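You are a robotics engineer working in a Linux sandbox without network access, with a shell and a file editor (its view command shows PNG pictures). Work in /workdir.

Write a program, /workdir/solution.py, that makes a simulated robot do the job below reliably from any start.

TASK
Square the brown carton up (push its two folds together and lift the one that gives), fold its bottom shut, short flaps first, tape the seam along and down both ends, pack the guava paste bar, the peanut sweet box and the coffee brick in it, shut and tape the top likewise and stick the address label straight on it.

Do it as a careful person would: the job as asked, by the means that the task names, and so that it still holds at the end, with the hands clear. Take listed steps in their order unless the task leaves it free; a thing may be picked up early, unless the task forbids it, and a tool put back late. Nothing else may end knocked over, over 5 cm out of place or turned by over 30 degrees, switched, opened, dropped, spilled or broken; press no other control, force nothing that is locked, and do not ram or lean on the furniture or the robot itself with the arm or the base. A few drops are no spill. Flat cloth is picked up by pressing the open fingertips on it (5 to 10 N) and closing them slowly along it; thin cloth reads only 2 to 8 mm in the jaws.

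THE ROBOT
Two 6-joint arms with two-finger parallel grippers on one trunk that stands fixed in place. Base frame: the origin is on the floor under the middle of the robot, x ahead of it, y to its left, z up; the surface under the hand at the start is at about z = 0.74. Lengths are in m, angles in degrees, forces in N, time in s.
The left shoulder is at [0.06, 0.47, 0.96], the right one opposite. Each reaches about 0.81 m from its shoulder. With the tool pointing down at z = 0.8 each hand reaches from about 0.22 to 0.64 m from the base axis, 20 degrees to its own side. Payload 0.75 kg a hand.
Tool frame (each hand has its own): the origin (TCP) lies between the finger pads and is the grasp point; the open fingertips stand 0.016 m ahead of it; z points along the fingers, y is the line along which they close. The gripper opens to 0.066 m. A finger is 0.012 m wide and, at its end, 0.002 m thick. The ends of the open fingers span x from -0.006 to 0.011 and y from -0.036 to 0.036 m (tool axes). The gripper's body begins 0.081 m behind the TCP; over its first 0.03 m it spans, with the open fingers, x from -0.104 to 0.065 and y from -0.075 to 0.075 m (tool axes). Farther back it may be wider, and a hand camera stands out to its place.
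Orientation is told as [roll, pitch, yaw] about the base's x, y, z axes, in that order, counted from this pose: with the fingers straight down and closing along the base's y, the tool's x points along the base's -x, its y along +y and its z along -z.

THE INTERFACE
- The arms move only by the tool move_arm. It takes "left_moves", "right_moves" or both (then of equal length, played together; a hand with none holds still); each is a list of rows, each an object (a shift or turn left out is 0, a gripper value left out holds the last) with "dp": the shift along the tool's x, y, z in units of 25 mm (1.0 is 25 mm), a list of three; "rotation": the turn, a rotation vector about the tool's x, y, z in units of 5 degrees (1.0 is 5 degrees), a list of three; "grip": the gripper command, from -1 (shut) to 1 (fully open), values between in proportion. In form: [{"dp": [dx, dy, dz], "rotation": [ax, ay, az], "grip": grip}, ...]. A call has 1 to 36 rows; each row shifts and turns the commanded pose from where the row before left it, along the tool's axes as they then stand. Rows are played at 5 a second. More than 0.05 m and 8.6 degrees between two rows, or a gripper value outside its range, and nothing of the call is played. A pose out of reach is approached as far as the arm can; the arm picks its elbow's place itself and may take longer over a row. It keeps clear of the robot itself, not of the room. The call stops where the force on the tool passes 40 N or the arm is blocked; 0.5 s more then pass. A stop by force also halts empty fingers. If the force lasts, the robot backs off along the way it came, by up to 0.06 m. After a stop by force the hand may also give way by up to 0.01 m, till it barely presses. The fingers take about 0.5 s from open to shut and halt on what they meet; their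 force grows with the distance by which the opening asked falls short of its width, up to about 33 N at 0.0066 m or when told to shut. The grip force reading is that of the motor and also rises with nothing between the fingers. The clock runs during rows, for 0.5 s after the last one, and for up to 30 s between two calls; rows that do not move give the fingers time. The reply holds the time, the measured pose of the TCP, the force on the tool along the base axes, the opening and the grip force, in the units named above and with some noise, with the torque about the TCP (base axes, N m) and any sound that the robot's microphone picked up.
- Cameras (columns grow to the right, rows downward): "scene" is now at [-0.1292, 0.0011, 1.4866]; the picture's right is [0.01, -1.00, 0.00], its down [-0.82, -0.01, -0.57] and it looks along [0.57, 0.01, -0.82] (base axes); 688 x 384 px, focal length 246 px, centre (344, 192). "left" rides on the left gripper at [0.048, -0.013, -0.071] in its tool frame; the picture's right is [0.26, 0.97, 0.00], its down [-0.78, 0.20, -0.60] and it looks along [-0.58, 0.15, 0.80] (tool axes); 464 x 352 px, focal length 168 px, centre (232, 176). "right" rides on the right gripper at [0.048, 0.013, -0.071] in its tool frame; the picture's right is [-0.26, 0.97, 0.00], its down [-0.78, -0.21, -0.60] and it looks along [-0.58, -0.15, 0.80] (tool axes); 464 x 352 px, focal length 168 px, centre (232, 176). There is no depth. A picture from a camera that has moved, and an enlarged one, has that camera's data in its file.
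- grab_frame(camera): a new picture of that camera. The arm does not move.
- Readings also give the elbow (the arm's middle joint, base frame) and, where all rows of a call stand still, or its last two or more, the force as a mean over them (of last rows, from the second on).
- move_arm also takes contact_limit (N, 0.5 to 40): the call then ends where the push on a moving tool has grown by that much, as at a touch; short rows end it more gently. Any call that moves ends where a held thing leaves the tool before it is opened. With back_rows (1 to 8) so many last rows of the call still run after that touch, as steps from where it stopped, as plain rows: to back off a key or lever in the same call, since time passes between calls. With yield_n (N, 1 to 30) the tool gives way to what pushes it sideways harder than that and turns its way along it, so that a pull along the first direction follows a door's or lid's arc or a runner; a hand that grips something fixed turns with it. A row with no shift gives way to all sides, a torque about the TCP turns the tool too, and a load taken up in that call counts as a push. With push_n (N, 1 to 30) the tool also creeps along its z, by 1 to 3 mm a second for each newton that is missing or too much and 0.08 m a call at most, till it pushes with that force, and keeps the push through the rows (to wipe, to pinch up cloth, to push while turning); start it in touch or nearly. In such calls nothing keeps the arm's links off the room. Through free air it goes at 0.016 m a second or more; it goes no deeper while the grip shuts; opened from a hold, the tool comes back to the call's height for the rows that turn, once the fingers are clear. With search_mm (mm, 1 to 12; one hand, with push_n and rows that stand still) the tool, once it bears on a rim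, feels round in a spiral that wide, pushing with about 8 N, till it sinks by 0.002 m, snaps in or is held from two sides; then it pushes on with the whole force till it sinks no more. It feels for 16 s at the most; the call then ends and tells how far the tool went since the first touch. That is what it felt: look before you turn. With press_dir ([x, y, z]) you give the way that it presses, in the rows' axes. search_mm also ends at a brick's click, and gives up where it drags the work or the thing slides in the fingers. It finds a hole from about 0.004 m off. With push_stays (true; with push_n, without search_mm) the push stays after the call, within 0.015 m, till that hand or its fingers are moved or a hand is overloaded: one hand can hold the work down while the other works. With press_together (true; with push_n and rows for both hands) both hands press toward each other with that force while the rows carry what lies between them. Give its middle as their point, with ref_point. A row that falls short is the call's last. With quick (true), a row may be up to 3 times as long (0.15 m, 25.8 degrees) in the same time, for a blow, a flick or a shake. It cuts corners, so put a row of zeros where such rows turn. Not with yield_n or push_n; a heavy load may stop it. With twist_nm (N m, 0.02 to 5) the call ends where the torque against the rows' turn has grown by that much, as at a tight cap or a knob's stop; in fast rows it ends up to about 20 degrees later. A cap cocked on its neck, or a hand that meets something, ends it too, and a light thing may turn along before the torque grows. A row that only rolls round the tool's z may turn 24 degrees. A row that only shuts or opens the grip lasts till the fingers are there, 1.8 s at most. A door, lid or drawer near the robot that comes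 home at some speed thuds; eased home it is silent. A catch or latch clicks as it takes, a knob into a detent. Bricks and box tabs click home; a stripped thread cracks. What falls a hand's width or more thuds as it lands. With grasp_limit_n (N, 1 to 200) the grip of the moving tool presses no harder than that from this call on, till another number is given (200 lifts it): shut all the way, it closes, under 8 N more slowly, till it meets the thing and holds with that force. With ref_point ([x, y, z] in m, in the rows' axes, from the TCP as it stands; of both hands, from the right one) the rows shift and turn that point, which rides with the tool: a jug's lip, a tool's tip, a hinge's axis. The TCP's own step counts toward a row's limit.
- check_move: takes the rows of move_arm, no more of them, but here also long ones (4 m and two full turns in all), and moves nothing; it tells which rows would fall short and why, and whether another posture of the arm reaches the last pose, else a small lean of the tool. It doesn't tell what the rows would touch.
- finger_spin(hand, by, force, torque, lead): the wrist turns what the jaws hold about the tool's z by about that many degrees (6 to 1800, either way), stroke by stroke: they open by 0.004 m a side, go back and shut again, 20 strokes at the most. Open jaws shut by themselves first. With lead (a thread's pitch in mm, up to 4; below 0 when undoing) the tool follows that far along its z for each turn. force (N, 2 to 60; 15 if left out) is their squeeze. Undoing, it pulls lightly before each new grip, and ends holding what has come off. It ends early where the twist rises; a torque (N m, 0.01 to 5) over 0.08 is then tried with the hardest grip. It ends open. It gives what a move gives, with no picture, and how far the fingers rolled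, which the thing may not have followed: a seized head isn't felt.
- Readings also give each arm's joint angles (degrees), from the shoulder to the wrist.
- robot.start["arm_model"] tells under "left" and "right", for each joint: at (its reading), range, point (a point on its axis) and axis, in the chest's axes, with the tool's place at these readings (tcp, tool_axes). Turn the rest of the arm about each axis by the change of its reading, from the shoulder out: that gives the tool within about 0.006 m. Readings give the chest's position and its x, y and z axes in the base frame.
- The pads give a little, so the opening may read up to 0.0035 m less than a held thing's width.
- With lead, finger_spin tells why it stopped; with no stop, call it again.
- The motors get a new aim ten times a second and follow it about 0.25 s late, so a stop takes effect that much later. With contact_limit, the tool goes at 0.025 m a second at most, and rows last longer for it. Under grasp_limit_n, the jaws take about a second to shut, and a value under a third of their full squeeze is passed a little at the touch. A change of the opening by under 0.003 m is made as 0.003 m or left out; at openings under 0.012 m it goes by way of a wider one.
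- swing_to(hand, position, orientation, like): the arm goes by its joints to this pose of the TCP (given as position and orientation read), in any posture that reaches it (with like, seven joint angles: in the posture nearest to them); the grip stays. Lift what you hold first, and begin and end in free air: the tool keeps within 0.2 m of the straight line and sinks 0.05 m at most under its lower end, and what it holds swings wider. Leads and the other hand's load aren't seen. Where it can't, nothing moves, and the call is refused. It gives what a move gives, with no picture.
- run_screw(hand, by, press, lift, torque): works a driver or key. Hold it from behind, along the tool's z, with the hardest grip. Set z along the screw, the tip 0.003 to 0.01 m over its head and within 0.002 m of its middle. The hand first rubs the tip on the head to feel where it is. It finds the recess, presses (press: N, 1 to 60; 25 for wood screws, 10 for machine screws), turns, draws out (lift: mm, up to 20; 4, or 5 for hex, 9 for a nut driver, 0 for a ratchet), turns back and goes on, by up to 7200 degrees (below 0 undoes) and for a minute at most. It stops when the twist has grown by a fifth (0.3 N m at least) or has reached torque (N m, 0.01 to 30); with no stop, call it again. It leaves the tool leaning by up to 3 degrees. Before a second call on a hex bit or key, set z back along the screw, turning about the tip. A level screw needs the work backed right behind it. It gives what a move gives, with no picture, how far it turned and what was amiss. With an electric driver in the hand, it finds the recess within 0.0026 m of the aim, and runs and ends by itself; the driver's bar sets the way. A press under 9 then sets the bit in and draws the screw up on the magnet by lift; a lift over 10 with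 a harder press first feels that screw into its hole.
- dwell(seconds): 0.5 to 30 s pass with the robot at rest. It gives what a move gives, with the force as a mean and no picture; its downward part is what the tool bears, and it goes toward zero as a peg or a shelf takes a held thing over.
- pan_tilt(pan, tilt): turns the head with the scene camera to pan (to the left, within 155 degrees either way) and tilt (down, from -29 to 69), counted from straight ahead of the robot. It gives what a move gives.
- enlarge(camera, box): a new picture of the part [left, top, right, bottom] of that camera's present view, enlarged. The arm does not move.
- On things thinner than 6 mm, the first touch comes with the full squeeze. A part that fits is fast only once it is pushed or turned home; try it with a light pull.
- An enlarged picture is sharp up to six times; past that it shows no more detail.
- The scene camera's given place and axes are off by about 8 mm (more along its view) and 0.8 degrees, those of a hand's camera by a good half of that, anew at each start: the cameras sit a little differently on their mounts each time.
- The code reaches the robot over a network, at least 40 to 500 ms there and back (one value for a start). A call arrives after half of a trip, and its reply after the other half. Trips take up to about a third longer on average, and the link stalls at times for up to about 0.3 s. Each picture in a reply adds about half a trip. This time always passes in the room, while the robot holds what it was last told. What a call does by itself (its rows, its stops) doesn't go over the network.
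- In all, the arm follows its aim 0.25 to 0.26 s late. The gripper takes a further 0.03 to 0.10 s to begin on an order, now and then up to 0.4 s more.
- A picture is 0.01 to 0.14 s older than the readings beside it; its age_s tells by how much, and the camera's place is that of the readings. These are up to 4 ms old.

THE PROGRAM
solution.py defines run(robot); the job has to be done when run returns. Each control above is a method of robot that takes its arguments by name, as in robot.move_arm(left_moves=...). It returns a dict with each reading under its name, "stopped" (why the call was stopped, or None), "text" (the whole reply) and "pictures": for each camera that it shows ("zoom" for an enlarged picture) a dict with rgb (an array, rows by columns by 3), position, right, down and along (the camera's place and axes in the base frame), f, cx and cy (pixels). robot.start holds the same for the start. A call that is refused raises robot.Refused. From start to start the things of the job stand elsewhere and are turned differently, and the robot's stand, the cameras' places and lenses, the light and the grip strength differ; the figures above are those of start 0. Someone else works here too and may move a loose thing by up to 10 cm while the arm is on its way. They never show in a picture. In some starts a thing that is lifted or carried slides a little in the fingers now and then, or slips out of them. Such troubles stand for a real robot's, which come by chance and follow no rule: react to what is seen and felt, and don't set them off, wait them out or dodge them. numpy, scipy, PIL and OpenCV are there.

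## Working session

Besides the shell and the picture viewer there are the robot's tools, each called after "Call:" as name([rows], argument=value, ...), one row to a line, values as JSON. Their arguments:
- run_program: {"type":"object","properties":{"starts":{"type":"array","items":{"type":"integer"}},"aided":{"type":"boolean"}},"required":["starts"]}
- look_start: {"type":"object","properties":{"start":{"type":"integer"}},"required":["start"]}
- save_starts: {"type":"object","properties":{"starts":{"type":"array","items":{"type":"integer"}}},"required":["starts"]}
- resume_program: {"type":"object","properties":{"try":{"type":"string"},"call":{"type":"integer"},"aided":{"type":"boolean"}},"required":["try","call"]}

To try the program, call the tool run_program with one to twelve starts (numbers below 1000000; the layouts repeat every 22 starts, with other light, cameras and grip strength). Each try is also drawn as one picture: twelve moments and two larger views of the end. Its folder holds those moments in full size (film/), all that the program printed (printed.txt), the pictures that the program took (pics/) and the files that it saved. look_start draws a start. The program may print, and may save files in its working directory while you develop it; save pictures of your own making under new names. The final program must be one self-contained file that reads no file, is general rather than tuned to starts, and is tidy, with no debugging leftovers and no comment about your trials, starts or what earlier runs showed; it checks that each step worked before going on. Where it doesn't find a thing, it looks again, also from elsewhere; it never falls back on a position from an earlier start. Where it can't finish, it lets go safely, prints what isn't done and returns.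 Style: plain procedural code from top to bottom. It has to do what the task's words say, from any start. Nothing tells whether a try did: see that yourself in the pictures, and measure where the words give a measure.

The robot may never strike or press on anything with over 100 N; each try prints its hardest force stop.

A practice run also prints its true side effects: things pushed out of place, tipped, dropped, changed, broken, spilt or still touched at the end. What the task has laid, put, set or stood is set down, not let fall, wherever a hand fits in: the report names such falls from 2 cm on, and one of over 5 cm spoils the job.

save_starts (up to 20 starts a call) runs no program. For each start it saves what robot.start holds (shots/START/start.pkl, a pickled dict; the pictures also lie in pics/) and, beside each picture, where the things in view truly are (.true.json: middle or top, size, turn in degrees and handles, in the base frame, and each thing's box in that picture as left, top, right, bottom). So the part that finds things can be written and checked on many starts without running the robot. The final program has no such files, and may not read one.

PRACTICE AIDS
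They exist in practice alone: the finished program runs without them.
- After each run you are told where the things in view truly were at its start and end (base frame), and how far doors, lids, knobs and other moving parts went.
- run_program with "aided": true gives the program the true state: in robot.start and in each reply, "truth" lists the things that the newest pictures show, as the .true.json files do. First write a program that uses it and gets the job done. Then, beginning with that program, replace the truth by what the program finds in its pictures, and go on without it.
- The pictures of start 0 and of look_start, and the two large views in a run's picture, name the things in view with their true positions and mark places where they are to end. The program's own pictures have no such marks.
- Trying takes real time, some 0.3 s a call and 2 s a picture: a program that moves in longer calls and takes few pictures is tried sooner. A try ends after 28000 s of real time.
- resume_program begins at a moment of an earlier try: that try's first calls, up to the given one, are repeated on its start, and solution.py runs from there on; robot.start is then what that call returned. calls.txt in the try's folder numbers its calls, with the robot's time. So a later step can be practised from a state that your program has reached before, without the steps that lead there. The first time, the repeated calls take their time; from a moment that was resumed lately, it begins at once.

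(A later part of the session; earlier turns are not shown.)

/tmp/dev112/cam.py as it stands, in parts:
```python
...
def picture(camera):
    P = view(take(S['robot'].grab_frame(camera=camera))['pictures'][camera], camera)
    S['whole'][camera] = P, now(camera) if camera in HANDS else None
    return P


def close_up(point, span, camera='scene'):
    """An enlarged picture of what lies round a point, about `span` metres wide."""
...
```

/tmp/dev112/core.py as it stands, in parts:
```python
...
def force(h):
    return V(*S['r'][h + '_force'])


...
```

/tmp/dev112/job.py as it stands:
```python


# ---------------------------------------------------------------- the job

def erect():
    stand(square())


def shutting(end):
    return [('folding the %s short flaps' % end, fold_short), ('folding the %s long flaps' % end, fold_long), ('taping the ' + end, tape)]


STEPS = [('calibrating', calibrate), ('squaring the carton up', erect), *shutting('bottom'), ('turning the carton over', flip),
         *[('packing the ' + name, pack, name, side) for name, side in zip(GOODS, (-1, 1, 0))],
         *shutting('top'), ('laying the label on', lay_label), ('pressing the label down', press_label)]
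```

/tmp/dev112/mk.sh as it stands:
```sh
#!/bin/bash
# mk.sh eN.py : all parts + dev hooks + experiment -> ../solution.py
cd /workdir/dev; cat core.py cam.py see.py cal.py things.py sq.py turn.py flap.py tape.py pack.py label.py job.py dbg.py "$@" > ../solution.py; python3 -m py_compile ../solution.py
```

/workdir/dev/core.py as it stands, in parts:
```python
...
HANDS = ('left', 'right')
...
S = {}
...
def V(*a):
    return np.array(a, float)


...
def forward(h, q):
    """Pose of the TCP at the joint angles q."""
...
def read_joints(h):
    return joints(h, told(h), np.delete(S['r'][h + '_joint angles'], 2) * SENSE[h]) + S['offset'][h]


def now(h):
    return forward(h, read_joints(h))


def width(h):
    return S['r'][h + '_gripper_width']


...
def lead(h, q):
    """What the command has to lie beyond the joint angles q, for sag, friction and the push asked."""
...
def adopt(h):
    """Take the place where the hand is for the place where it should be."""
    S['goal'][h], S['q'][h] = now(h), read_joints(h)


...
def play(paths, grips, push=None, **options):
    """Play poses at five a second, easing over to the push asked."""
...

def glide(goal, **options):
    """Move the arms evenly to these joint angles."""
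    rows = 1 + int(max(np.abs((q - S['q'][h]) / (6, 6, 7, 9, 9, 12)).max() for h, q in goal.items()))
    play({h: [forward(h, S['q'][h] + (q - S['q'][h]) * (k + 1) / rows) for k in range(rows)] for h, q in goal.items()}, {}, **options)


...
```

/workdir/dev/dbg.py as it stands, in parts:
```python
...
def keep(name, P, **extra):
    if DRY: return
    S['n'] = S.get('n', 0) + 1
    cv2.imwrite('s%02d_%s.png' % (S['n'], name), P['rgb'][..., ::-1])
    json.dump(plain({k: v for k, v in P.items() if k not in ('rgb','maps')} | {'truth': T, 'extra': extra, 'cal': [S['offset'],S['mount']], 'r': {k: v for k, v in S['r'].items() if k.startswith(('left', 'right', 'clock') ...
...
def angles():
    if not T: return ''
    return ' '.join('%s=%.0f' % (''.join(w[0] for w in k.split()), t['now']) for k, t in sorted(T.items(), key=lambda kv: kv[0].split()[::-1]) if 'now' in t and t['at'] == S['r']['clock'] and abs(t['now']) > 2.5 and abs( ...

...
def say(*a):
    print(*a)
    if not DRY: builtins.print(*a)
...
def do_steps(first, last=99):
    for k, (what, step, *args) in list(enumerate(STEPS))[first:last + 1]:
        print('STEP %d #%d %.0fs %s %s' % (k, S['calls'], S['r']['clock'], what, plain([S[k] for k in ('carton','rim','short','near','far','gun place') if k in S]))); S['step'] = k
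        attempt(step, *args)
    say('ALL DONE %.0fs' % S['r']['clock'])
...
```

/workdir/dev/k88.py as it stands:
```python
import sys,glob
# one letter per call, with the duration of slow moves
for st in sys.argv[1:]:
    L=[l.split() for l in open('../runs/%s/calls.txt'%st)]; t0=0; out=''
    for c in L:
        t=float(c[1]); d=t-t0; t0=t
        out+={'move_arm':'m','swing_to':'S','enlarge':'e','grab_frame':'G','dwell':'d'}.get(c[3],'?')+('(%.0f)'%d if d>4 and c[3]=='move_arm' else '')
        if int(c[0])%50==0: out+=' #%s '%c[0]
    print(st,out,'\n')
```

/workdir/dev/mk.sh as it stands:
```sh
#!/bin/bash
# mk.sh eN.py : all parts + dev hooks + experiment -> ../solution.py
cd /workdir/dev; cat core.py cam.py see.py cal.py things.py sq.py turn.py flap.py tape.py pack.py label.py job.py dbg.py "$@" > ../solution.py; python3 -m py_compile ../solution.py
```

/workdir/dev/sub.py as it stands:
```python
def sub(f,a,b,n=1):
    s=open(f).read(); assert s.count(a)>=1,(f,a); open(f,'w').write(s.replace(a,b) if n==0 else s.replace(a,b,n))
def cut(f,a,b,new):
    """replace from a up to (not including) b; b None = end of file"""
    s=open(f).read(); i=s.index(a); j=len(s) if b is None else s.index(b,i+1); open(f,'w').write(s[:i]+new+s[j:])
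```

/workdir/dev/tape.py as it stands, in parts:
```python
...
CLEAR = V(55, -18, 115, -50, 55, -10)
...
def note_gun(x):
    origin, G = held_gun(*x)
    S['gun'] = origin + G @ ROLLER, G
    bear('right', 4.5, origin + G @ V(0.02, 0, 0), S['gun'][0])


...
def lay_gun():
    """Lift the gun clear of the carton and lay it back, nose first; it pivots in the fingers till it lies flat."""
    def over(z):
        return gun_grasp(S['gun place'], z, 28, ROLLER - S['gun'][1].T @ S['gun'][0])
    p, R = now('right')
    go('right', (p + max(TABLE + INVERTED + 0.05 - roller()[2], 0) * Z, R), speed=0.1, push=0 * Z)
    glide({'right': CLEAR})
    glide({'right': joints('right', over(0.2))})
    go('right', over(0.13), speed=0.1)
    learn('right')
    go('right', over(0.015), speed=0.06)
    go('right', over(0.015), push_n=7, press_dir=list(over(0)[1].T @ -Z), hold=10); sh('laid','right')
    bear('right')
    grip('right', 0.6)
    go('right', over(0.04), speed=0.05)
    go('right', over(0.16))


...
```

```bash
cd /workdir/dev; python3 - <<'P'
from sub import *
sub('core.py','''def glide(goal, **options):
    """Move the arms evenly to these joint angles."""
    rows = 1 + int(max(np.abs((q - S['q'][h]) / (6, 6, 7, 9, 9, 12)).max() for h, q in goal.items()))
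    play({h: [forward(h, S['q'][h] + (q - S['q'][h]) * (k + 1) / rows) for k in range(rows)] for h, q in goal.items()}, {}, **options)
''','''def glide(goal, pace=1.0):
    """Move the arms evenly to these joint angles."""
    rows = 1 + int(max(np.abs((q - S['q'][h]) / (6, 6, 7, 9, 9, 12)).max() for h, q in goal.items()) / pace)
    play({h: [forward(h, S['q'][h] + (q - S['q'][h]) * (k + 1) / rows) for k in range(rows)] for h, q in goal.items()}, {})
''')
sub('tape.py',"glide({'right': CLEAR})","glide({'right': CLEAR}, pace=0.35)")
P
cat > x9.py <<'P'
def main(robot):
    note_gun(np.zeros(6)); adopt('right'); S['cmd']['right']=forward('right',S['q']['right']+lead('right',S['q']['right']))
    say('q',read_joints('right').round(),'F',force('right'),'tcp',now('right')[0].round(3))
    try: glide({'right':CLEAR},pace=0.35)
    except Trouble as e: say(S['r']['stopped'])
    say('q',read_joints('right').round(),'F',force('right'),'tcp',now('right')[0].round(3))
P
./mk.sh x9.py; python3 k88.py 151_start3010 154_start4006 154_start4007 154_start4005; sed -n 1,200p sq.py
```

```text
151_start3010 ?SSGGGemdeem(6)deem(7)deemdeemdeem(7)deem(6)deem(6)SSGeeGeeGeeGee #50 GeeSSmemmmmSmmSGeeGeeGeeGeeGeeSSmemmmmmmmSmmSGeeSS #100 memmmmmmmmmmmmmmmmmmmmm(8)mmmmmmSmSGeeGeeSSmemmmmm(6)mmm #150 eeSSmemmmmmdmmmSmSeSSmemm(5)mmmmmmSmmSeSSmemmmmmmmmm(8)m #200 mmSmmSeGeeSmemmmmmem(7)SmemmmeeGem(4)mmmmmmmmmmmmmmmmSmm #250 mmmmmmmmmmmm(8)mmmmmmmmmmmSSmm(5)m(5)mmmmmmeeeSmGemmSGeeeSS #300 memmmmmm(7)mmmmmSmmSeeGeeSmmemmmmmSdGemmemmmmSmGSeGee #350 SmmemmmmmmSeSmGSGeeSmmemmmmmmmmSdGemmemmmmSmGSeGee #400 Smemm(5)mSGeeSmmemmmmmmmmSdGemmemmmmSmGSeSSmemmmmmdmm #450 mmSmmSeSSmemmmm(5)mmmmmSmmSeSSmemm(5)mmmmmmSmmSeSSmemmmm #500 mmmmm(8)mmmSmmSeGeeSmemmmmmem(7)SmemmmeeGem(5)mmmmmmmmmmmmm #550 mmmSmmmmmmmmmmmm(8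)mmmmmmmmmm(5)mmmmmmmmSmmSGeeeeSmGemmS #600 eSSmemmmmmmmmSmmSeGeeSmmmemmmmeemmmmemmmmmmmSmmmmm #650 mmmmSmmSeeSmmmmmmmmmmmmmmmmmmmmmmmmmmmSee 

154_start4006 ?SSGGGemdeem(5)deem(6)deemdeemdeem(6)deem(6)deem(6)SSGeeGeeGeeGee #50 GeeSSmemmmmmmmmmmmmSmmSGeeGeeGeeGeeGeeSSmemmmmmmmm #100 mmmmmmmmmmmmm(8)mmmmmmSmSGeeGeeSSmemmmmm(4)mmmeeSSmemmmm #150 mdmmmSmSeSSmemm(5)mmmmmmSmmSeSSmemmmmmmmmm(7)mmmSmmSeSSm #200 emmmmmSmmSeGeeSmemmmmmem(6)SmemmmeeGemmmmmmmmmmmmmmmS #250 mmmmmmmmmmmmmm(8)mmmmmmmmmm(4)mmmmmmmmSmmSGeeeeSmGemmSeS #300 Smemmmmmm(7)mmmmmSmmSeeGeeSmmemmmmmSdGemmemmmmSmGSeGe #350 eSmmemmmmmmSdGemmemmmmSmGSeGeeSmemmmSGeeSmmemmmmmm #400 SdGemmemmmmSmGSeSSmemmmmmdmmmmSmmSeSSmemmmm(4)mmmmmSm #450 mSeSSmemm(5)mmmmmmSmmSeSSmemmmmmmmmm(7)mmmSmmSeGeeSmemmm #500 mmem(6)SmmemmmeeGem(4)mmmmmmmmmmmSmmmmmmmmmmmmmm(7)mmmmmmmm #550 mmm(4)mmmmmmmmSmmSGeeeeSmGemmSeSSmemmmmmmSmmSeGeeSmmm #600 emmmmeemmmmemmmmmmmSmmmmmmmmmSmmSeeSmmmmmmmmmmmmmm #650 mmmmmmmmmmmmmSee 

154_start4007 ?SSGGGemdeem(5)deem(6)deemdeemdeem(6)deem(6)deem(6)SSGeeGeeGeeGee #50 GeeSSmemmmmmmmmmmmmmmmmmmmmmm(8)mmmmmmSmSGeeGeeSSmemm #100 mmm(6)mmmeeSSmemmmmmdmmmSmSeSSmemm(5)mmmmmmSmmSeSSmemmmm #150 mmmmm(7)mmmSmmSeGeeSmemmmmmem(6)SmmmemmmeeGem(4)mmmmmmmmmmm #200 mmmmmSmmmmmmmmmmmmmm(8)mmmmmmmmmmmSSmm(4)mmmmmmmeeeSmGem #250 mSGeeeSSmemmmmmm(7)mmmmmSmmSeeGeeSmmemmmmmSdGemmemmmm #300 SmGSeGeeSmmemmmmmSdGemmemmmmSmGSeGeeSmmemmmmmmmmSd #350 GemmemmmmSmGSeSSmemmmmmdmmmmSmmSeSSmemmmm(4)mmmmmSmmS #400 eSSmemm(5)mmmmmmSmmSeSSmemmmmmmmmm(7)mmmSmmSeGeeSmemmmmm #450 em(6)SmemmmeeGem(4)mmmmmmmmmmmmmSmmmmmmmmmmmmmm(7)mmmmmmmmm #500 mmmmmmmmmSmmSGeeeeSmGemmSeSSmemmmmmmmmSmmSeGeeSmme #550 mmmmeem(4)mmmemmmmmmmSmmmmmmmmmSmmSeeSmmmmmmmmmmmmmmm #600 mmmmmmmmmmmmmmmSee 

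154_start4005 ?SSGGGemdeem(6)deem(7)deemdeemdeem(7)deem(7)deem(6)SSGeeGeeGeeGee #50 GeeSSmemmmmmmmSmmSGeeSSmemmmmmmmmmmmmmmmmmmmmm(8)mmmm #100 mmSmSGeeGeeSSmemmmmm(6)mmmeeSSmemmmmmdmmmSmSeSSmemm(5)mm #150 mmmmSmmSeSSmemmmmmmmmm(8)mmmSmmSeSSmemmmmmmmSmmSeGeeS #200 memmmmmem(7)SmemmmeeGem(4)mmmmmmmmmmmmmmSmmmmmmmmmmmm(8)mmm #250 mmmmmmm(4)mmmmmmmmSmmSGeeeeSmGemmSeSSmemmmmmm(7)mmmmmSmm #300 SeeGeeSmmemmmmmSdGemmemmmmSmGSeGeeSmmemmmmmmSdGemm #350 emmmmSmGSeGeeSmemmmSGeeSmmemmmmmmmSdGemmemmmmSmGSe #400 SSmemmmmmdmmmmSmmSeSSmemmm(4)m(5)mmmmmSmmSeSSmemm(5)mmmmmmS #450 mmSeSSmemmmmmmmmm(8)mmmSmmSeGeeSmemmmmmem(7)SmemmmeeGem(4)m #500 mmmmmmmmmmmmmmSmmmmmmmmmmmmmmmm(8)mmmmmmmm(4)mmm(4)mmmmmmmm #550 SmmSGeeeeSmGemmSeSSmemmmmmmmSmmSeGeeSmmemmmmeem(5)mmm #600 memmmmmmmSmmmmmmmmmSmmSeeSmmmmmmmmmmmmmmmmmmmmmmmm #650 mmmmSee 



# ---------------------------------------------------------------- squaring

MIDDLE, FLAT = V(0.42, 0.0, TABLE), 2


def both(value):
    return dict.fromkeys(HANDS, value)


def outline(parts):
    """Points along the edges of a thing, as seen from above."""
    hulls = [cv2.convexHull(points[:, :2].astype('f'))[:, 0] for _, points in parts]
    return np.concatenate([np.linspace(hull, np.roll(hull, 1, 0), 1 + 48 // len(hull)).reshape(-1, 2) for hull in hulls])


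def room(x, others):
    """How far other things are from the flat carton, and how far from the fingers that will square it."""
    points = (others - x[:2]) @ rot(Z, x[2])[:2, :2]
    def gap(low, high):
        d = np.maximum(low - points, points - high)
        return (np.linalg.norm(np.maximum(d, 0), axis=1) + np.minimum(d.max(1), 0)).min()
    return gap(V(-0.135, -0.293), V(0.135, 0.123)), min(gap(V(-0.022, 0), V(0.022, 0.17)), gap(V(-0.055, -0.325), V(0.075, 0)))


def best_place(x, others):
    """The nearest place to which the flat carton can be slid so that the fingers have room and the arms reach well."""
    def merit(goal):
        brushes = min(room(x + (goal - x) * t, others)[0] for t in (0.5, 1)) - min(room(x, others)[0], 0.005)
        return (min(room(goal, others)[1], 0.008) + 2 * min(brushes, 0) - 0.001 * max(abs(goal[2]) - 10, 0)
                - 0.03 * np.linalg.norm((goal - x) * (1, 1, 0.003)) - 0.003 * np.any(goal != x))
    return max([x] + [V(a, x[1] + b, yaw) for a in np.arange(0.375, max(x[0], 0.39), 0.015)
                      for b in np.arange(-0.06, 0.061, 0.01) for yaw in (-10, -5, 0, 5, 10)], key=merit)


def slide_flat(start, goal):
    """Slide the flat carton with the fingertips on it."""
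    def hands(x, z):
        return {h: poke(V(*x[:2], TABLE + z) + v * along(x[2] + 90), -SIDE[h] * 50, 20) for h, v in zip(HANDS, (0.08, -0.23))}
    down = {'push_n': 5, 'press_dir': list(aim(0, 20).T @ -Z)}
    for h in HANDS:
        swing(h, hands(start, 0.15)[h])
    move(**hands(start, 0.06), grips=both(-1))
    stays(tube, start, 0.9, trust=400)
    move(**hands(start, 0.024), speed=0.04, hold=1)
    learn(*HANDS)
    move(**hands(start, 0.022), hold=10, **down); sh('onflat',*HANDS,a=True)
    drag = {h: 2 * unit(hands(goal, 0)[h][0] - hands(start, 0)[h][0]) for h in HANDS}
    move(**hands(start + 0.15 * (goal - start), 0.022), speed=0.03, push=drag, **down)
    move(**hands(goal, 0.022), speed=0.04, hold=2, **down); sh('slid',*HANDS,a=True)
    move(**hands(goal, 0.058), speed=0.05, push=both(0 * Z))
    withdraw()


def stop_pose(c, yaw, tilt, out=0.0, up=0.0):
    """The left hand's shut fingers against the left fold of the lying carton."""
    u = along(yaw)
    return tip(c + (0.124 + out) * along(yaw + 90) + (0.002 + up) * Z, frame(rot(u, -tilt) @ -Z, u))


def hook_pose(c, yaw, angle, out=0.0, up=0.0):
    """The right hand's open jaws at the right fold, when that is raised by the angle."""
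    u, v = along(yaw), along(yaw + 90)
    roll, tilt, lean, under = (np.interp(angle, (0, 14, 55, 90), k) for k in (
        (-75, -75, 0, 0), (20, 20, 28, 28), (-5, -5, 10, 15), (0.012, 0.012, 0.028, 0.031)))
    R = rot(Z, yaw + roll) @ rot(X, tilt) @ DOWN @ rot(Y, -lean)
    fold = c - 0.12 * v + 0.0035 * Z + 0.17 * rot(u, -angle) @ -v
    inward = np.interp(angle, (14, 55, 65, 90, 125), (-0.005, 0.014, 0.01, -0.0035, -0.024))
    return tip(fold + (0.0035 - under + up) * Z + (inward - out) * v + 0.034 * R[:, 1], R)


def find_lying():
    """The middle and turn of the lying carton, and how far it is open."""
    return find('carton', tube, [(yaw, angle) for yaw in range(-45, 46, 15) for angle in (2, 30, 60, 90)], 0, 0.9)


def make_room(x):
    """Slide the flat carton to where there is room to square it."""
    others = outline(flat_on(GUN, 0)(*find_gun()) + [part for name in GOODS for part in ware(name)(*find_ware(name))])
    for _ in range(2):
        goal = best_place(x[:3], others); tell('room', x, room(x, others), goal, room(goal, others))
        if np.linalg.norm((goal - x[:3]) * (1, 1, 0.002)) > 0.008:
            slide_flat(x[:3], goal)
            x = find_lying()
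    return x


def land_at_folds(x, angle):
    """Set the left hand on the table behind the left fold, and the right one beside the right fold."""
    c, yaw, out = V(*x[:2], TABLE), x[2], 0.01 + 0.0005 * angle
    swing('left', stop_pose(c, yaw, 10, 0.012, 0.15))
    swing('right', hook_pose(c, yaw, angle, out, 0.15 - 0.001 * angle))
    move(stop_pose(c, yaw, 10, 0.012, 0.07), hook_pose(c, yaw, angle, out, 0.07), grips={'left': -1, 'right': 1})
    stays(tube, x, 0.9, trust=400)
    for out in (out, out + 0.008):
        move(stop_pose(c, yaw, 10, 0.012, 0.022), hook_pose(c, yaw, angle, out, 0.022 if angle == FLAT else 0.004), speed=0.05)
        learn(*HANDS)
        move(stop_pose(c, yaw, 15, 0.012, 0.004), hook_pose(c, yaw, angle, out, 0.004) if angle == FLAT else None, speed=0.04, push_n=4, hold=5); sh('table',*HANDS); snap('table',c-0.08*Y)
        if angle != FLAT or lag('right')[2] > -0.002:
            return


def open_up(x):
    """Push the folds together and lift the right one, till the walls stand upright in the middle of the table."""
    def squeeze(f, left, right):
        return {'left': -f * along(yaw + 90) - left * Z, 'right': f * along(yaw + 90) - right * Z}
    def span():
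        (p, R), (q, Q) = now('left'), now('right')
        return np.linalg.norm(p + TIP * R[:, 2] - q - Q @ V(0, -0.034, TIP))
    start = c, yaw = V(*x[:2], TABLE), x[2]
    first = x[3] if x[3] >= 12 else FLAT
    land_at_folds(x, first)
    if first == FLAT:
        move(stop_pose(c, yaw, 27, 0, 0.004), hook_pose(c, yaw, FLAT, 0, 0.004), speed=0.02, push_n=4, push=squeeze(4, 0, 0), hold=2)
        move(stop_pose(c, yaw, 27, 0, 0.004), hook_pose(c, yaw, FLAT, 0, 0.004), push=squeeze(18, 2, 0), hold=4); sh('squeezed',*HANDS,a=True)
    flat, angles = span(), (7, 14, 24, 30, 36, 41, 46, 51, 57, 64, 72)
    for angle in [a for a in angles if a > min(first, 70)]:
        f, t = np.interp(angle, (14, 24, 36, 46, 72), (18, 14, 10.5, 8.5, 7.5)), np.interp(angle, (24, 50, 72), (0, 0.3, 1))
        c, yaw = start[0] + t * (MIDDLE - start[0]), start[1] * (1 - t)
        up = np.interp(angle, (36, 62), (0, 0.03))
        f = min(f, 0.058 / give('right', along(yaw + 90))) if angle > 7 else f
        move(stop_pose(c, yaw, 27 + 25 * t, 0.002 * t - up / np.tan(np.radians(angle)), 0.004 + up), hook_pose(c, yaw, angle, 0, 0.004),
             speed=0.04, turn=15, push=squeeze(f, 2 - 2 * t, 0)); tell(angle, round(1000*flat), round(1000*(flat-span())), T.get('left wall',{}).get('now'), (lag('left')*1000).round(), (lag('right')*1000).round(), force('left').round(), force('right').round(), S['q']['right'].round(), round(f,1))
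        if first == FLAT and angle == 36 and not (0.008 < flat - span() < 0.045 and lag('left')[2] > -0.008):
            move([stop_pose(c, yaw, 27, 0, 0.004)], [hook_pose(c, yaw, a, 0, 0.004) for a in (24, 14, 4)], speed=0.07, push=squeeze(4, 0, 0))
            move(stop_pose(c, yaw, 15, 0.012, 0.01), hook_pose(c, yaw, FLAT, 0.01, 0.01), speed=0.04, push=both(0 * Z))
            raise Trouble('the carton does not open')
    for f in (5, 7, 9, 11):
        move(stop_pose(c, yaw, 55, 0.002, 0.034), hook_pose(c, yaw, 90), speed=0.06, push=squeeze(f, 0, 2)); sh('upright%d'%f,*HANDS,a=True)
        if (lag('right') - lag('left')) @ Y < 0:
            break
    go('right', S['goal']['right'], push_n=13, press_dir=list(S['goal']['right'][1].T @ -Z), hold=7); sh('press',*HANDS,a=True)
    require(abs(lag('right')[2]) < 0.02, "the carton's corner is not between the fingers")
    go('left', [stop_pose(c, yaw, 55, 0.02, 0.04), stop_pose(c, yaw, 50, 0.04, 0.09), stop_pose(c, yaw, 40, 0.15, 0.15)], push=0 * Z)


def overbend():
    """With the right hand on the carton's upper corner, lean the walls so far over that they spring back to square."""
    def leaning(angle, tilt=8):
        R = rot(X, tilt) @ DOWN @ rot(Y, -20)
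        return tip(finger + 0.17 * (rot(X, -angle) @ -Y - Z) - 0.034 * R[:, 1], R)
    p, R = now('right')
    finger = p + R @ V(0, 0.034, TIP)
    settle('right', -13 * Z)
    go('right', [leaning(95, 18), leaning(104)], push_n=12, speed=0.04)
    settle('right', -11 * Z)
    go('right', [leaning(a) for a in (111, 118, 125, 132)], speed=0.05, push=-3 * Z, hold=30); sh('over','right',a=True)
    go('right', [leaning(a) for a in (115, 105, 95)], speed=0.05, push=0 * Z)
    shift('right', V(0, -0.02, 0.06))
    shift('right', V(0, -0.15, 0.03))


def square():
    x = find_lying()
    if x[3] < 75:
        open_up(make_room(x) if x[3] < 12 else x)
        overbend()
        withdraw()
        x = find_lying(); sh('square',a=True)
    require(75 <= x[3] < 108, 'the carton does not stay square')
    return x
```

Call:
resume_program(try="154_start4007", call=228)

```text
start 4007: the program ran to its end; ended at 358 s after 1 calls; force stops 0; side effects: yd carton back bottom is still touched; yd gun is still touched; picture: runs/157_start4007/film.png
truly, at the start (base frame, m): guava paste bar middle [0.385, 0.406, 0.759], turned 57.0 degrees; brown carton inside top [0.391, 0.114, 0.828], turned -96.0 degrees; peanut sweet box middle [0.532, 0.4, 0.759], turned -79.0 degrees; coffee brick middle [0.676, 0.302, 0.761], turned 1.0 degrees; address label middle [0.487, -0.466, 0.815], turned -85.0 degrees; brown carton back bottom flap middle [0.325, -0.05, 0.752], turned to 0.0 degrees (shut 90.0, open 0.0); brown carton back wall middle [0.418, -0.059, 0.752], turned to 178.0 degrees (shut 90.0, open 0.0); brown carton back top flap middle [0.512, -0.069, 0.752], turned to 0.0 degrees (shut 90.0, open 0.0); brown carton front bottom flap middle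 [0.342, 0.119, 0.742], turned to 0.0 degrees (shut 90.0, open 0.0); brown carton left bottom flap middle [0.35, 0.154, 0.749], turned to 0.0 degrees (shut 90.0, open 0.0); brown carton left wall middle [0.439, 0.145, 0.749], turned to 2.0 degrees (shut 90.0, open 0.0); brown carton front top flap middle [0.529, 0.1, 0.742], turned to 0.0 degrees (shut 90.0, open 0.0); brown carton left top flap middle [0.529, 0.135, 0.749], turned to 0.0 degrees (shut 90.0, open 0.0); red tape gun middle [0.556, -0.304, 0.769], turned 4.0 degrees
truly, at the end (base frame, m): brown carton middle [0.35, -0.108, 0.876], turned -31.0 degrees; guava paste bar middle [0.385, 0.406, 0.759], turned 57.0 degrees; brown carton inside top [0.394, -0.033, 0.921], turned -31.0 degrees; peanut sweet box middle [0.532, 0.4, 0.759], turned -79.0 degrees; coffee brick middle [0.676, 0.302, 0.761], turned 1.0 degrees; address label middle [0.487, -0.466, 0.815], turned -85.0 degrees; brown carton back bottom flap middle [0.415, 0.005, 0.927], turned to 90.3 degrees (shut 90.0, open 0.0); brown carton back wall middle [0.437, 0.042, 0.876], turned to 89.5 degrees (shut 90.0, open 0.0); red tape gun middle [0.401, -0.277, 1.088], turned -48.0 degrees; brown carton right bottom flap middle [0.461, -0.073, 0.923], turned to 90.7 degrees (shut 90.0, open 0.0); brown carton front bottom flap middle [0.372, -0.071, 0.927], turned to 90.2 degrees (shut 90.0, open 0.0); brown carton left bottom flap middle [0.326, 0.008, 0.923], turned to 90.8 degrees (shut 90.0, open 0.0); brown carton right wall middle [0.499, -0.095, 0.876], turned to 90.5 degrees (shut 90.0, open 0.0); brown carton back top flap middle [0.437, 0.042, 0.783], turned to 0.3 degrees (shut 90.0, open 0.0); brown carton left wall middle [0.289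, 0.029, 0.876], turned to 90.5 degrees (shut 90.0, open 0.0); brown carton right top flap middle [0.499, -0.095, 0.787], turned to -0.1 degrees (shut 90.0, open 0.0)
truly, parts that move: brown carton back bottom flap turns from 90 (shut) to 0 (open) degrees: 0 at the start, 0 to 90.3 on the way, 90.3 at the end; brown carton back wall turns from 90 (shut) to 0 (open) degrees: 178 at the start, 89.5 to 178 on the way, 89.5 at the end; brown carton back top flap turns from 90 (shut) to 0 (open) degrees: 0 at the start, 0 to 0.3 on the way, 0.3 at the end; brown carton front bottom flap turns from 90 (shut) to 0 (open) degrees: 0 at the start, 0 to 90.3 on the way, 90.2 at the end; brown carton left bottom flap turns from 90 (shut) to 0 (open) degrees: 0 at the start, 0 to 90.8 on the way, 90.8 at the end; brown carton left wall turns from 90 (shut) to 0 (open) degrees: 2 at the start, 2 to 90.5 on the way, 90.5 at the end; brown carton front top flap turns from 90 (shut) to 0 (open) degrees: 0 at the start, 0 to 1.5 on the way, 1.5 at the end; brown carton left top flap turns from 90 (shut) to 0 (open) degrees: 0 at the start, 0 to 0 on the way, -0 at the end
q [ 95.  41.  40. -64.  87.  13.] F [  2.4 -16.6  -9.3] tcp [0.189 0.106 1.11 ]
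q [ 55. -17. 116. -51.  54.  -9.] F [ 3.7  7.2 -1.8] tcp [ 0.371 -0.243  1.098]
```

```bash
cd /workdir/dev; sed -n 262,276p ../runs/151_start3010/calls.txt; cat all.py; cat job.py; sed -n 56,72p ../runs/154_start4006/calls.txt
```

```text
262 436.6 s move_arm
263 438.0 s move_arm
264 440.1 s move_arm
265 442.6 s move_arm
266 445.0 s move_arm
267 447.0 s move_arm
268 448.9 s move_arm
269 452.4 s move_arm
270 453.6 s move_arm
271 454.9 s move_arm
272 456.4 s move_arm
273 457.8 s move_arm
274 460.0 s swing_to
275 463.0 s swing_to
276 464.4 s move_arm
def main(robot):
    do_steps(0)


# ---------------------------------------------------------------- the job

def shutting(end):
    return [('folding the %s short flaps' % end, fold_short), ('folding the %s long flaps' % end, fold_long), ('taping the ' + end, tape)]


STEPS = [('calibrating', calibrate), ('squaring the carton up', square), ('standing it on end', stand),
         *shutting('bottom'), ('turning the carton over', flip),
         *[('packing the ' + name, pack, name, side) for name, side in zip(GOODS, (-1, 1, 0))],
         *shutting('top'), ('laying the label on', lay_label), ('pressing the label down', press_label)]


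def let_go():
    """Put back whatever the hands still hold, and take them out of the way."""
    for needed, action, *args in ((holds_ware(), put_back, 'left'), ('right' in S['taken'], put_back, 'right'),
                                  (holds_gun(), lay_gun), (True, withdraw)):
        if needed:
            with suppress(Trouble, S['robot'].Refused):
                action(*args)


def run(robot):
    begin(robot)
    for k, (_, step, *args) in enumerate(STEPS):
        try:
            attempt(step, *args)
        except (Trouble, robot.Refused) as trouble:
            let_go()
            print('Stopped, because %s. Not done: %s.' % (trouble, ', '.join(name for name, *_ in STEPS[k:])))
            return
    print('The carton is packed, taped and labelled.')
56 68.4 s move_arm
57 68.5 s enlarge
58 70.4 s move_arm
59 72.7 s move_arm
60 74.5 s move_arm
61 76.2 s move_arm
62 77.2 s move_arm
63 78.5 s move_arm
64 80.3 s move_arm
65 81.8 s move_arm
66 83.5 s move_arm
67 84.8 s move_arm
68 85.8 s move_arm
69 87.1 s move_arm
70 89.1 s swing_to
71 90.1 s move_arm
72 91.5 s move_arm
```

Call:
resume_program(try="151_start3010", call=270)

```text
start 3010: the program ran to its end; ended at 461 s after 1 calls; force stops 1, the hardest at 40 N; side effects: yd carton back bottom is still touched; yd gun is still touched; picture: runs/158_start3010/film.png
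truly, at the start (base frame, m): guava paste bar middle [0.41, 0.29, 0.759], turned -177.0 degrees; brown carton inside top [0.379, 0.059, 0.828], turned -92.0 degrees; peanut sweet box middle [0.601, 0.38, 0.759], turned 136.0 degrees; coffee brick middle [0.697, 0.156, 0.761], turned -80.0 degrees; address label middle [0.548, -0.488, 0.815], turned -121.0 degrees; brown carton back bottom flap middle [0.324, -0.109, 0.752], turned to 0.0 degrees (shut 90.0, open 0.0); brown carton back wall middle [0.417, -0.112, 0.752], turned to 178.0 degrees (shut 90.0, open 0.0); brown carton left bottom flap middle [0.335, 0.096, 0.749], turned to 0.0 degrees (shut 90.0, open 0.0); brown carton left wall middle [0.425, 0.093, 0.749], turned to 2.0 degrees (shut 90.0, open 0.0); brown carton front bottom flap middle [0.33, 0.061, 0.742], turned to 0.0 degrees (shut 90.0, open 0.0); brown carton back top flap middle [0.511, -0.116, 0.752], turned to 0.0 degrees (shut 90.0, open 0.0); brown carton left top flap middle [0.515, 0.089, 0.749], turned to 0.0 degrees (shut 90.0, open 0.0); brown carton front top flap middle [0.517, 0.054, 0.742], turned to 0.0 degrees (shut 90.0, open 0.0); red tape gun middle [0.485, -0.306, 0.769], turned 6.0 degrees
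truly, at the end (base frame, m): brown carton middle [0.349, -0.108, 0.876], turned -31.0 degrees; guava paste bar middle [0.41, 0.29, 0.759], turned -177.0 degrees; brown carton inside top [0.394, -0.033, 0.921], turned -31.0 degrees; peanut sweet box middle [0.601, 0.38, 0.759], turned 136.0 degrees; coffee brick middle [0.697, 0.156, 0.761], turned -80.0 degrees; address label middle [0.548, -0.488, 0.815], turned -121.0 degrees; brown carton back bottom flap middle [0.415, 0.005, 0.927], turned to 90.4 degrees (shut 90.0, open 0.0); brown carton back wall middle [0.437, 0.042, 0.876], turned to 89.6 degrees (shut 90.0, open 0.0); red tape gun middle [0.403, -0.288, 1.088], turned -47.0 degrees; brown carton right bottom flap middle [0.461, -0.073, 0.922], turned to 91.7 degrees (shut 90.0, open 0.0); brown carton front bottom flap middle [0.372, -0.071, 0.927], turned to 90.2 degrees (shut 90.0, open 0.0); brown carton left bottom flap middle [0.326, 0.008, 0.922], turned to 92.1 degrees (shut 90.0, open 0.0); brown carton right wall middle [0.498, -0.095, 0.876], turned to 90.4 degrees (shut 90.0, open 0.0); brown carton back top flap middle [0.437, 0.042, 0.783], turned to 0.5 degrees (shut 90.0, open 0.0); brown carton left wall middle [0.289, 0.03, 0.876], turned to 90.4 degrees (shut 90.0, open 0.0); brown carton right top flap middle [0.498, -0.095, 0.787], turned to -0.1 degrees (shut 90.0, open 0.0)
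truly, parts that move: brown carton back bottom flap turns from 90 (shut) to 0 (open) degrees: 0 at the start, 0 to 90.4 on the way, 90.4 at the end; brown carton back wall turns from 90 (shut) to 0 (open) degrees: 178 at the start, 45 to 178 on the way, 89.6 at the end; brown carton left bottom flap turns from 90 (shut) to 0 (open) degrees: 0 at the start, 0 to 144.2 on the way, 92.1 at the end; brown carton left wall turns from 90 (shut) to 0 (open) degrees: 2 at the start, 2 to 135 on the way, 90.4 at the end; brown carton front bottom flap turns from 90 (shut) to 0 (open) degrees: 0 at the start, -1.4 to 90.3 on the way, 90.2 at the end; brown carton back top flap turns from 90 (shut) to 0 (open) degrees: 0 at the start, -2 to 1.7 on the way, 0.5 at the end; brown carton left top flap turns from 90 (shut) to 0 (open) degrees: 0 at the start, 0 to 0 on the way, 0 at the end; brown carton front top flap turns from 90 (shut) to 0 (open) degrees: 0 at the start, -0.8 to 2.9 on the way, 1.4 at the end
q [ 96.  41.  38. -66.  87.  13.] F [  1.1 -12.8  -8.7] tcp [0.18  0.111 1.12 ]
q [ 55. -17. 115. -50.  55. -11.] F [ 3.2  6.4 -2.6] tcp [ 0.372 -0.246  1.104]
```

```bash
cd /workdir/dev; cat > x10.py <<'P'
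GIVE_UP=1
def main(robot):
    do_steps(0,1)
P
./mk.sh x10.py; echo ok
```

```text
ok
```

Call:
run_program(starts=[4006])

```text
start 4006: the program ran to its end; ended at 123 s after 90 calls; force stops 0; side effects: none; picture: runs/159_start4006/film.png
truly, at the start (base frame, m): brown carton middle [0.357, 0.129, 0.742], turned -83.0 degrees; guava paste bar middle [0.324, 0.401, 0.759], turned 149.0 degrees; brown carton inside top [0.313, 0.124, 0.828], turned -83.0 degrees; peanut sweet box middle [0.45, 0.343, 0.759], turned -88.0 degrees; coffee brick middle [0.685, 0.3, 0.761], turned 19.0 degrees; address label middle [0.424, -0.438, 0.815], turned -117.0 degrees; brown carton left top flap middle [0.442, 0.175, 0.749], turned to 0.0 degrees (shut 90.0, open 0.0); brown carton left wall middle [0.353, 0.164, 0.749], turned to 2.0 degrees (shut 90.0, open 0.0); brown carton back bottom flap middle [0.285, -0.05, 0.752], turned to 0.0 degrees (shut 90.0, open 0.0); brown carton back wall middle [0.378, -0.039, 0.752], turned to 178.0 degrees (shut 90.0, open 0.0); brown carton front top flap middle [0.451, 0.141, 0.742], turned to 0.0 degrees (shut 90.0, open 0.0); brown carton left bottom flap middle [0.264, 0.153, 0.749], turned to 0.0 degrees (shut 90.0, open 0.0); brown carton front bottom flap middle [0.264, 0.118, 0.742], turned to 0.0 degrees (shut 90.0, open 0.0); brown carton back top flap middle [0.471, -0.028, 0.752], turned to 0.0 degrees (shut 90.0, open 0.0); red tape gun middle [0.434, -0.256, 0.769], turned -5.0 degrees
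truly, at the end (base frame, m): brown carton middle [0.401, -0.006, 0.742], turned -92.0 degrees; guava paste bar middle [0.324, 0.401, 0.759], turned 149.0 degrees; peanut sweet box middle [0.45, 0.343, 0.759], turned -88.0 degrees; coffee brick middle [0.685, 0.3, 0.761], turned 19.0 degrees; address label middle [0.424, -0.438, 0.815], turned -117.0 degrees; label feeder middle [0.447, -0.449, 0.777], turned -117.0 degrees; red tape gun middle [0.434, -0.256, 0.769], turned -5.0 degrees
truly, parts that move: brown carton left top flap turns from 90 (shut) to 0 (open) degrees: 0 at the start, 0 to 0 on the way, -0 at the end; brown carton left wall turns from 90 (shut) to 0 (open) degrees: 2 at the start, 2 to 135 on the way, 91.7 at the end; brown carton back bottom flap turns from 90 (shut) to 0 (open) degrees: 0 at the start, 0 to 0.1 on the way, 0.1 at the end; brown carton back wall turns from 90 (shut) to 0 (open) degrees: 178 at the start, 45 to 178 on the way, 88.3 at the end; brown carton front top flap turns from 90 (shut) to 0 (open) degrees: 0 at the start, 0 to 0 on the way, 0 at the end; brown carton left bottom flap turns from 90 (shut) to 0 (open) degrees: 0 at the start, 0 to 0 on the way, -0 at the end; brown carton front bottom flap turns from 90 (shut) to 0 (open) degrees: 0 at the start, 0 to 1.5 on the way, 1 at the end; brown carton back top flap turns from 90 (shut) to 0 (open) degrees: 0 at the start, 0 to 0.1 on the way, 0.1 at the end
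ALL DONE 122s
```

```bash
cd /workdir/dev; cat > x11.py <<'P'
def main(robot):
    say(robot.start.get('stopped'), robot.start.get('heard'))
    for h in HANDS: say(h,'q',read_joints(h).round(),'F',force(h),'tcp',now(h)[0].round(3),'w',width(h))
    picture('scene'); keep('scene',close_up(V(0.38,-0.05,0.8),0.7))
    for c in HANDS: keep(c,picture(c))
P
./mk.sh x11.py; grep -n "^   [0-9]\|squeezed\|^table" ../runs/159_start4006/log.txt | cut -c1-200
```

```text
17:table 73s |l 331 268 757 lag -1,0,4 F2,-2,4 |r 415 -166 766 lag 3,1,5 F-1,1,6  
18:squeezed 76s |l 330 261 759 lag 2,-2,1 F-1,15,3 |r 417 -150 766 lag -1,-3,5 F-7,-25,13  
19:   7 420 0 None [ 2. -2.  1.] [-0. -2. 11.] [-0. 16.  3.] [  5. -14.  -7.] [ 42.  30. 107.  -5.  23. 112.] 18.0
20:   14 420 2 None [ 3. -2.  2.] [ 1. -1. 11.] [-1. 17.  2.] [  2. -18.  -6.] [ 43.  27. 106.  -4.  26. 112.] 18.0
21:   24 420 7 None [ 4. -3.  2.] [-6.  5.  9.] [-3. 14.  6.] [  0. -17.  -2.] [ 45.  25. 104.   0.  29.  93.] 14.0
22:   30 420 16 None [-1. -6.  1.] [-6.  3.  5.] [-6. 17.  4.] [  3. -12.   2.] [ 44.  23. 104.   4.  30.  80.] 12.2
23:   36 420 24 None [-2. -8.  1.] [-7.  1.  2.] [-9. 20. 10.] [  3. -10.   4.] [ 44.  22. 104.   9.  30.  66.] 10.5
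24:   41 420 49 None [-0. -4.  2.] [-4. -3. -1.] [-6. 13.  2.] [ 2. -8.  3.] [ 44.  21. 104.  13.  31.  54.] 9.5
25:   46 420 67 None [ 1. -3.  2.] [-7. -6. -7.] [-4. 12.  1.] [ 0. -8.  3.] [ 44.  20. 104.  18.  32.  42.] 8.5
26:   51 420 79 None [ 2. -4.  3.] [-10.  -5.  -8.] [-8. 12.  2.] [ 1. -8.  4.] [ 43.  19. 104.  23.  34.  30.] 8.3
27:   57 420 88 None [ 2. -6.  6.] [-11.  -1.  -7.] [-8. 14.  0.] [ 6. -5.  8.] [ 40.  18. 104.  27.  35.  20.] 8.1
28:   64 420 90 None [  2. -10.   9.] [-14.   4.  -6.] [-8. 15. -3.] [ 5. -9.  6.] [ 39.  16. 105.  26.  35.  21.] 7.8
29:   72 420 102 None [ -1. -11.   9.] [-12.   0.  -6.] [-8. 14. -2.] [ 7. -6.  8.] [ 37.  14. 106.  25.  35.  23.] 7.5
```

Call:
resume_program(try="154_start4006", call=67)

```text
start 4006: the program ran to its end; ended at 86 s after 4 calls; force stops 1, the hardest at 40 N; side effects: yd carton right is still touched; yd carton left is still touched; picture: runs/160_start4006/film.png
truly, at the start (base frame, m): brown carton middle [0.357, 0.129, 0.742], turned -83.0 degrees; guava paste bar middle [0.324, 0.401, 0.759], turned 149.0 degrees; brown carton inside top [0.313, 0.124, 0.828], turned -83.0 degrees; peanut sweet box middle [0.45, 0.343, 0.759], turned -88.0 degrees; coffee brick middle [0.685, 0.3, 0.761], turned 19.0 degrees; address label middle [0.424, -0.438, 0.815], turned -117.0 degrees; brown carton left top flap middle [0.442, 0.175, 0.749], turned to 0.0 degrees (shut 90.0, open 0.0); brown carton left wall middle [0.353, 0.164, 0.749], turned to 2.0 degrees (shut 90.0, open 0.0); brown carton back bottom flap middle [0.285, -0.05, 0.752], turned to 0.0 degrees (shut 90.0, open 0.0); brown carton back wall middle [0.378, -0.039, 0.752], turned to 178.0 degrees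 (shut 90.0, open 0.0); brown carton front top flap middle [0.451, 0.141, 0.742], turned to 0.0 degrees (shut 90.0, open 0.0); brown carton left bottom flap middle [0.264, 0.153, 0.749], turned to 0.0 degrees (shut 90.0, open 0.0); brown carton front bottom flap middle [0.264, 0.118, 0.742], turned to 0.0 degrees (shut 90.0, open 0.0); brown carton back top flap middle [0.471, -0.028, 0.752], turned to 0.0 degrees (shut 90.0, open 0.0); red tape gun middle [0.434, -0.256, 0.769], turned -5.0 degrees
truly, at the end (base frame, m): brown carton middle [0.368, 0.11, 0.747], turned -85.0 degrees; guava paste bar middle [0.324, 0.401, 0.759], turned 149.0 degrees; brown carton inside top [0.326, 0.108, 0.835], turned -85.0 degrees; peanut sweet box middle [0.45, 0.343, 0.759], turned -88.0 degrees; coffee brick middle [0.685, 0.3, 0.761], turned 19.0 degrees; address label middle [0.424, -0.438, 0.815], turned -117.0 degrees; brown carton left wall middle [0.364, 0.166, 0.803], turned to 39.2 degrees (shut 90.0, open 0.0); brown carton back wall middle [0.382, -0.019, 0.86], turned to 140.8 degrees (shut 90.0, open 0.0); brown carton left bottom flap middle [0.275, 0.158, 0.806], turned to -0.0 degrees (shut 90.0, open 0.0); brown carton back top flap middle [0.476, -0.011, 0.857], turned to 0.0 degrees (shut 90.0, open 0.0); brown carton left top flap middle [0.454, 0.174, 0.801], turned to 0.0 degrees (shut 90.0, open 0.0); brown carton right bottom flap middle [0.296, -0.083, 0.806], turned to -0.1 degrees (shut 90.0, open 0.0); brown carton back bottom flap middle [0.289, -0.027, 0.863], turned to 0.0 degrees (shut 90.0, open 0.0); brown carton front bottom flap middle [0.274, 0.102, 0.75], turned to 0.0 degrees (shut 90.0, open 0.0); brown carton front top flap middle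 [0.461, 0.118, 0.744], turned to 0.3 degrees (shut 90.0, open 0.0); red tape gun middle [0.434, -0.256, 0.769], turned -5.0 degrees
truly, parts that move: brown carton left top flap turns from 90 (shut) to 0 (open) degrees: 0 at the start, 0 to 0 on the way, 0 at the end; brown carton left wall turns from 90 (shut) to 0 (open) degrees: 2 at the start, 2 to 39.6 on the way, 39.2 at the end; brown carton back bottom flap turns from 90 (shut) to 0 (open) degrees: 0 at the start, 0 to 0 on the way, 0 at the end; brown carton back wall turns from 90 (shut) to 0 (open) degrees: 178 at the start, 140.4 to 178 on the way, 140.8 at the end; brown carton front top flap turns from 90 (shut) to 0 (open) degrees: 0 at the start, 0 to 0.3 on the way, 0.3 at the end; brown carton left bottom flap turns from 90 (shut) to 0 (open) degrees: 0 at the start, 0 to 0 on the way, -0 at the end; brown carton front bottom flap turns from 90 (shut) to 0 (open) degrees: 0 at the start, 0 to 0 on the way, 0 at the end; brown carton back top flap turns from 90 (shut) to 0 (open) degrees: 0 at the start, 0 to 0 on the way, 0 at the end
stopped in row 3 (right hand): the force on the tool passed its limit at 40 N (the readings are from after the stop); the commanded pose is now the measured one None
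left q [-24.  25. 130. -79.  26. 125.] F [ 0.5  1.9 -2.2] tcp [0.359 0.244 0.762] w 0.0
right q [ 43.  21. 104.  12.  30.  59.] F [-0.3 -3.6  0.9] tcp [ 0.407 -0.115  0.865] w 0.066
```

```bash
cd /workdir/dev; python3 final.py; cd ..; diff solution.py dev/old/f154/solution.py; md5sum solution.py; mkdir -p dev/old/f161; cp solution.py dev/{core,cam,see,cal,things,sq,turn,flap,tape,pack,label,job}.py dev/old/f161/
```

```text
unused ['run']
semicolons [5]
1624 lines, longest 163
276c276
< def glide(goal, pace=1.0):
---
> def glide(goal, **options):
278,279c278,279
<     rows = 1 + int(max(np.abs((q - S['q'][h]) / (6, 6, 7, 9, 9, 12)).max() for h, q in goal.items()) / pace)
<     play({h: [forward(h, S['q'][h] + (q - S['q'][h]) * (k + 1) / rows) for k in range(rows)] for h, q in goal.items()}, {})
---
>     rows = 1 + int(max(np.abs((q - S['q'][h]) / (6, 6, 7, 9, 9, 12)).max() for h, q in goal.items()))
>     play({h: [forward(h, S['q'][h] + (q - S['q'][h]) * (k + 1) / rows) for k in range(rows)] for h, q in goal.items()}, {}, **options)
1220c1220
<     glide({'right': CLEAR}, pace=0.35)
---
>     glide({'right': CLEAR})
48582c5d8d0410607aedc84748a32de3  solution.py
```

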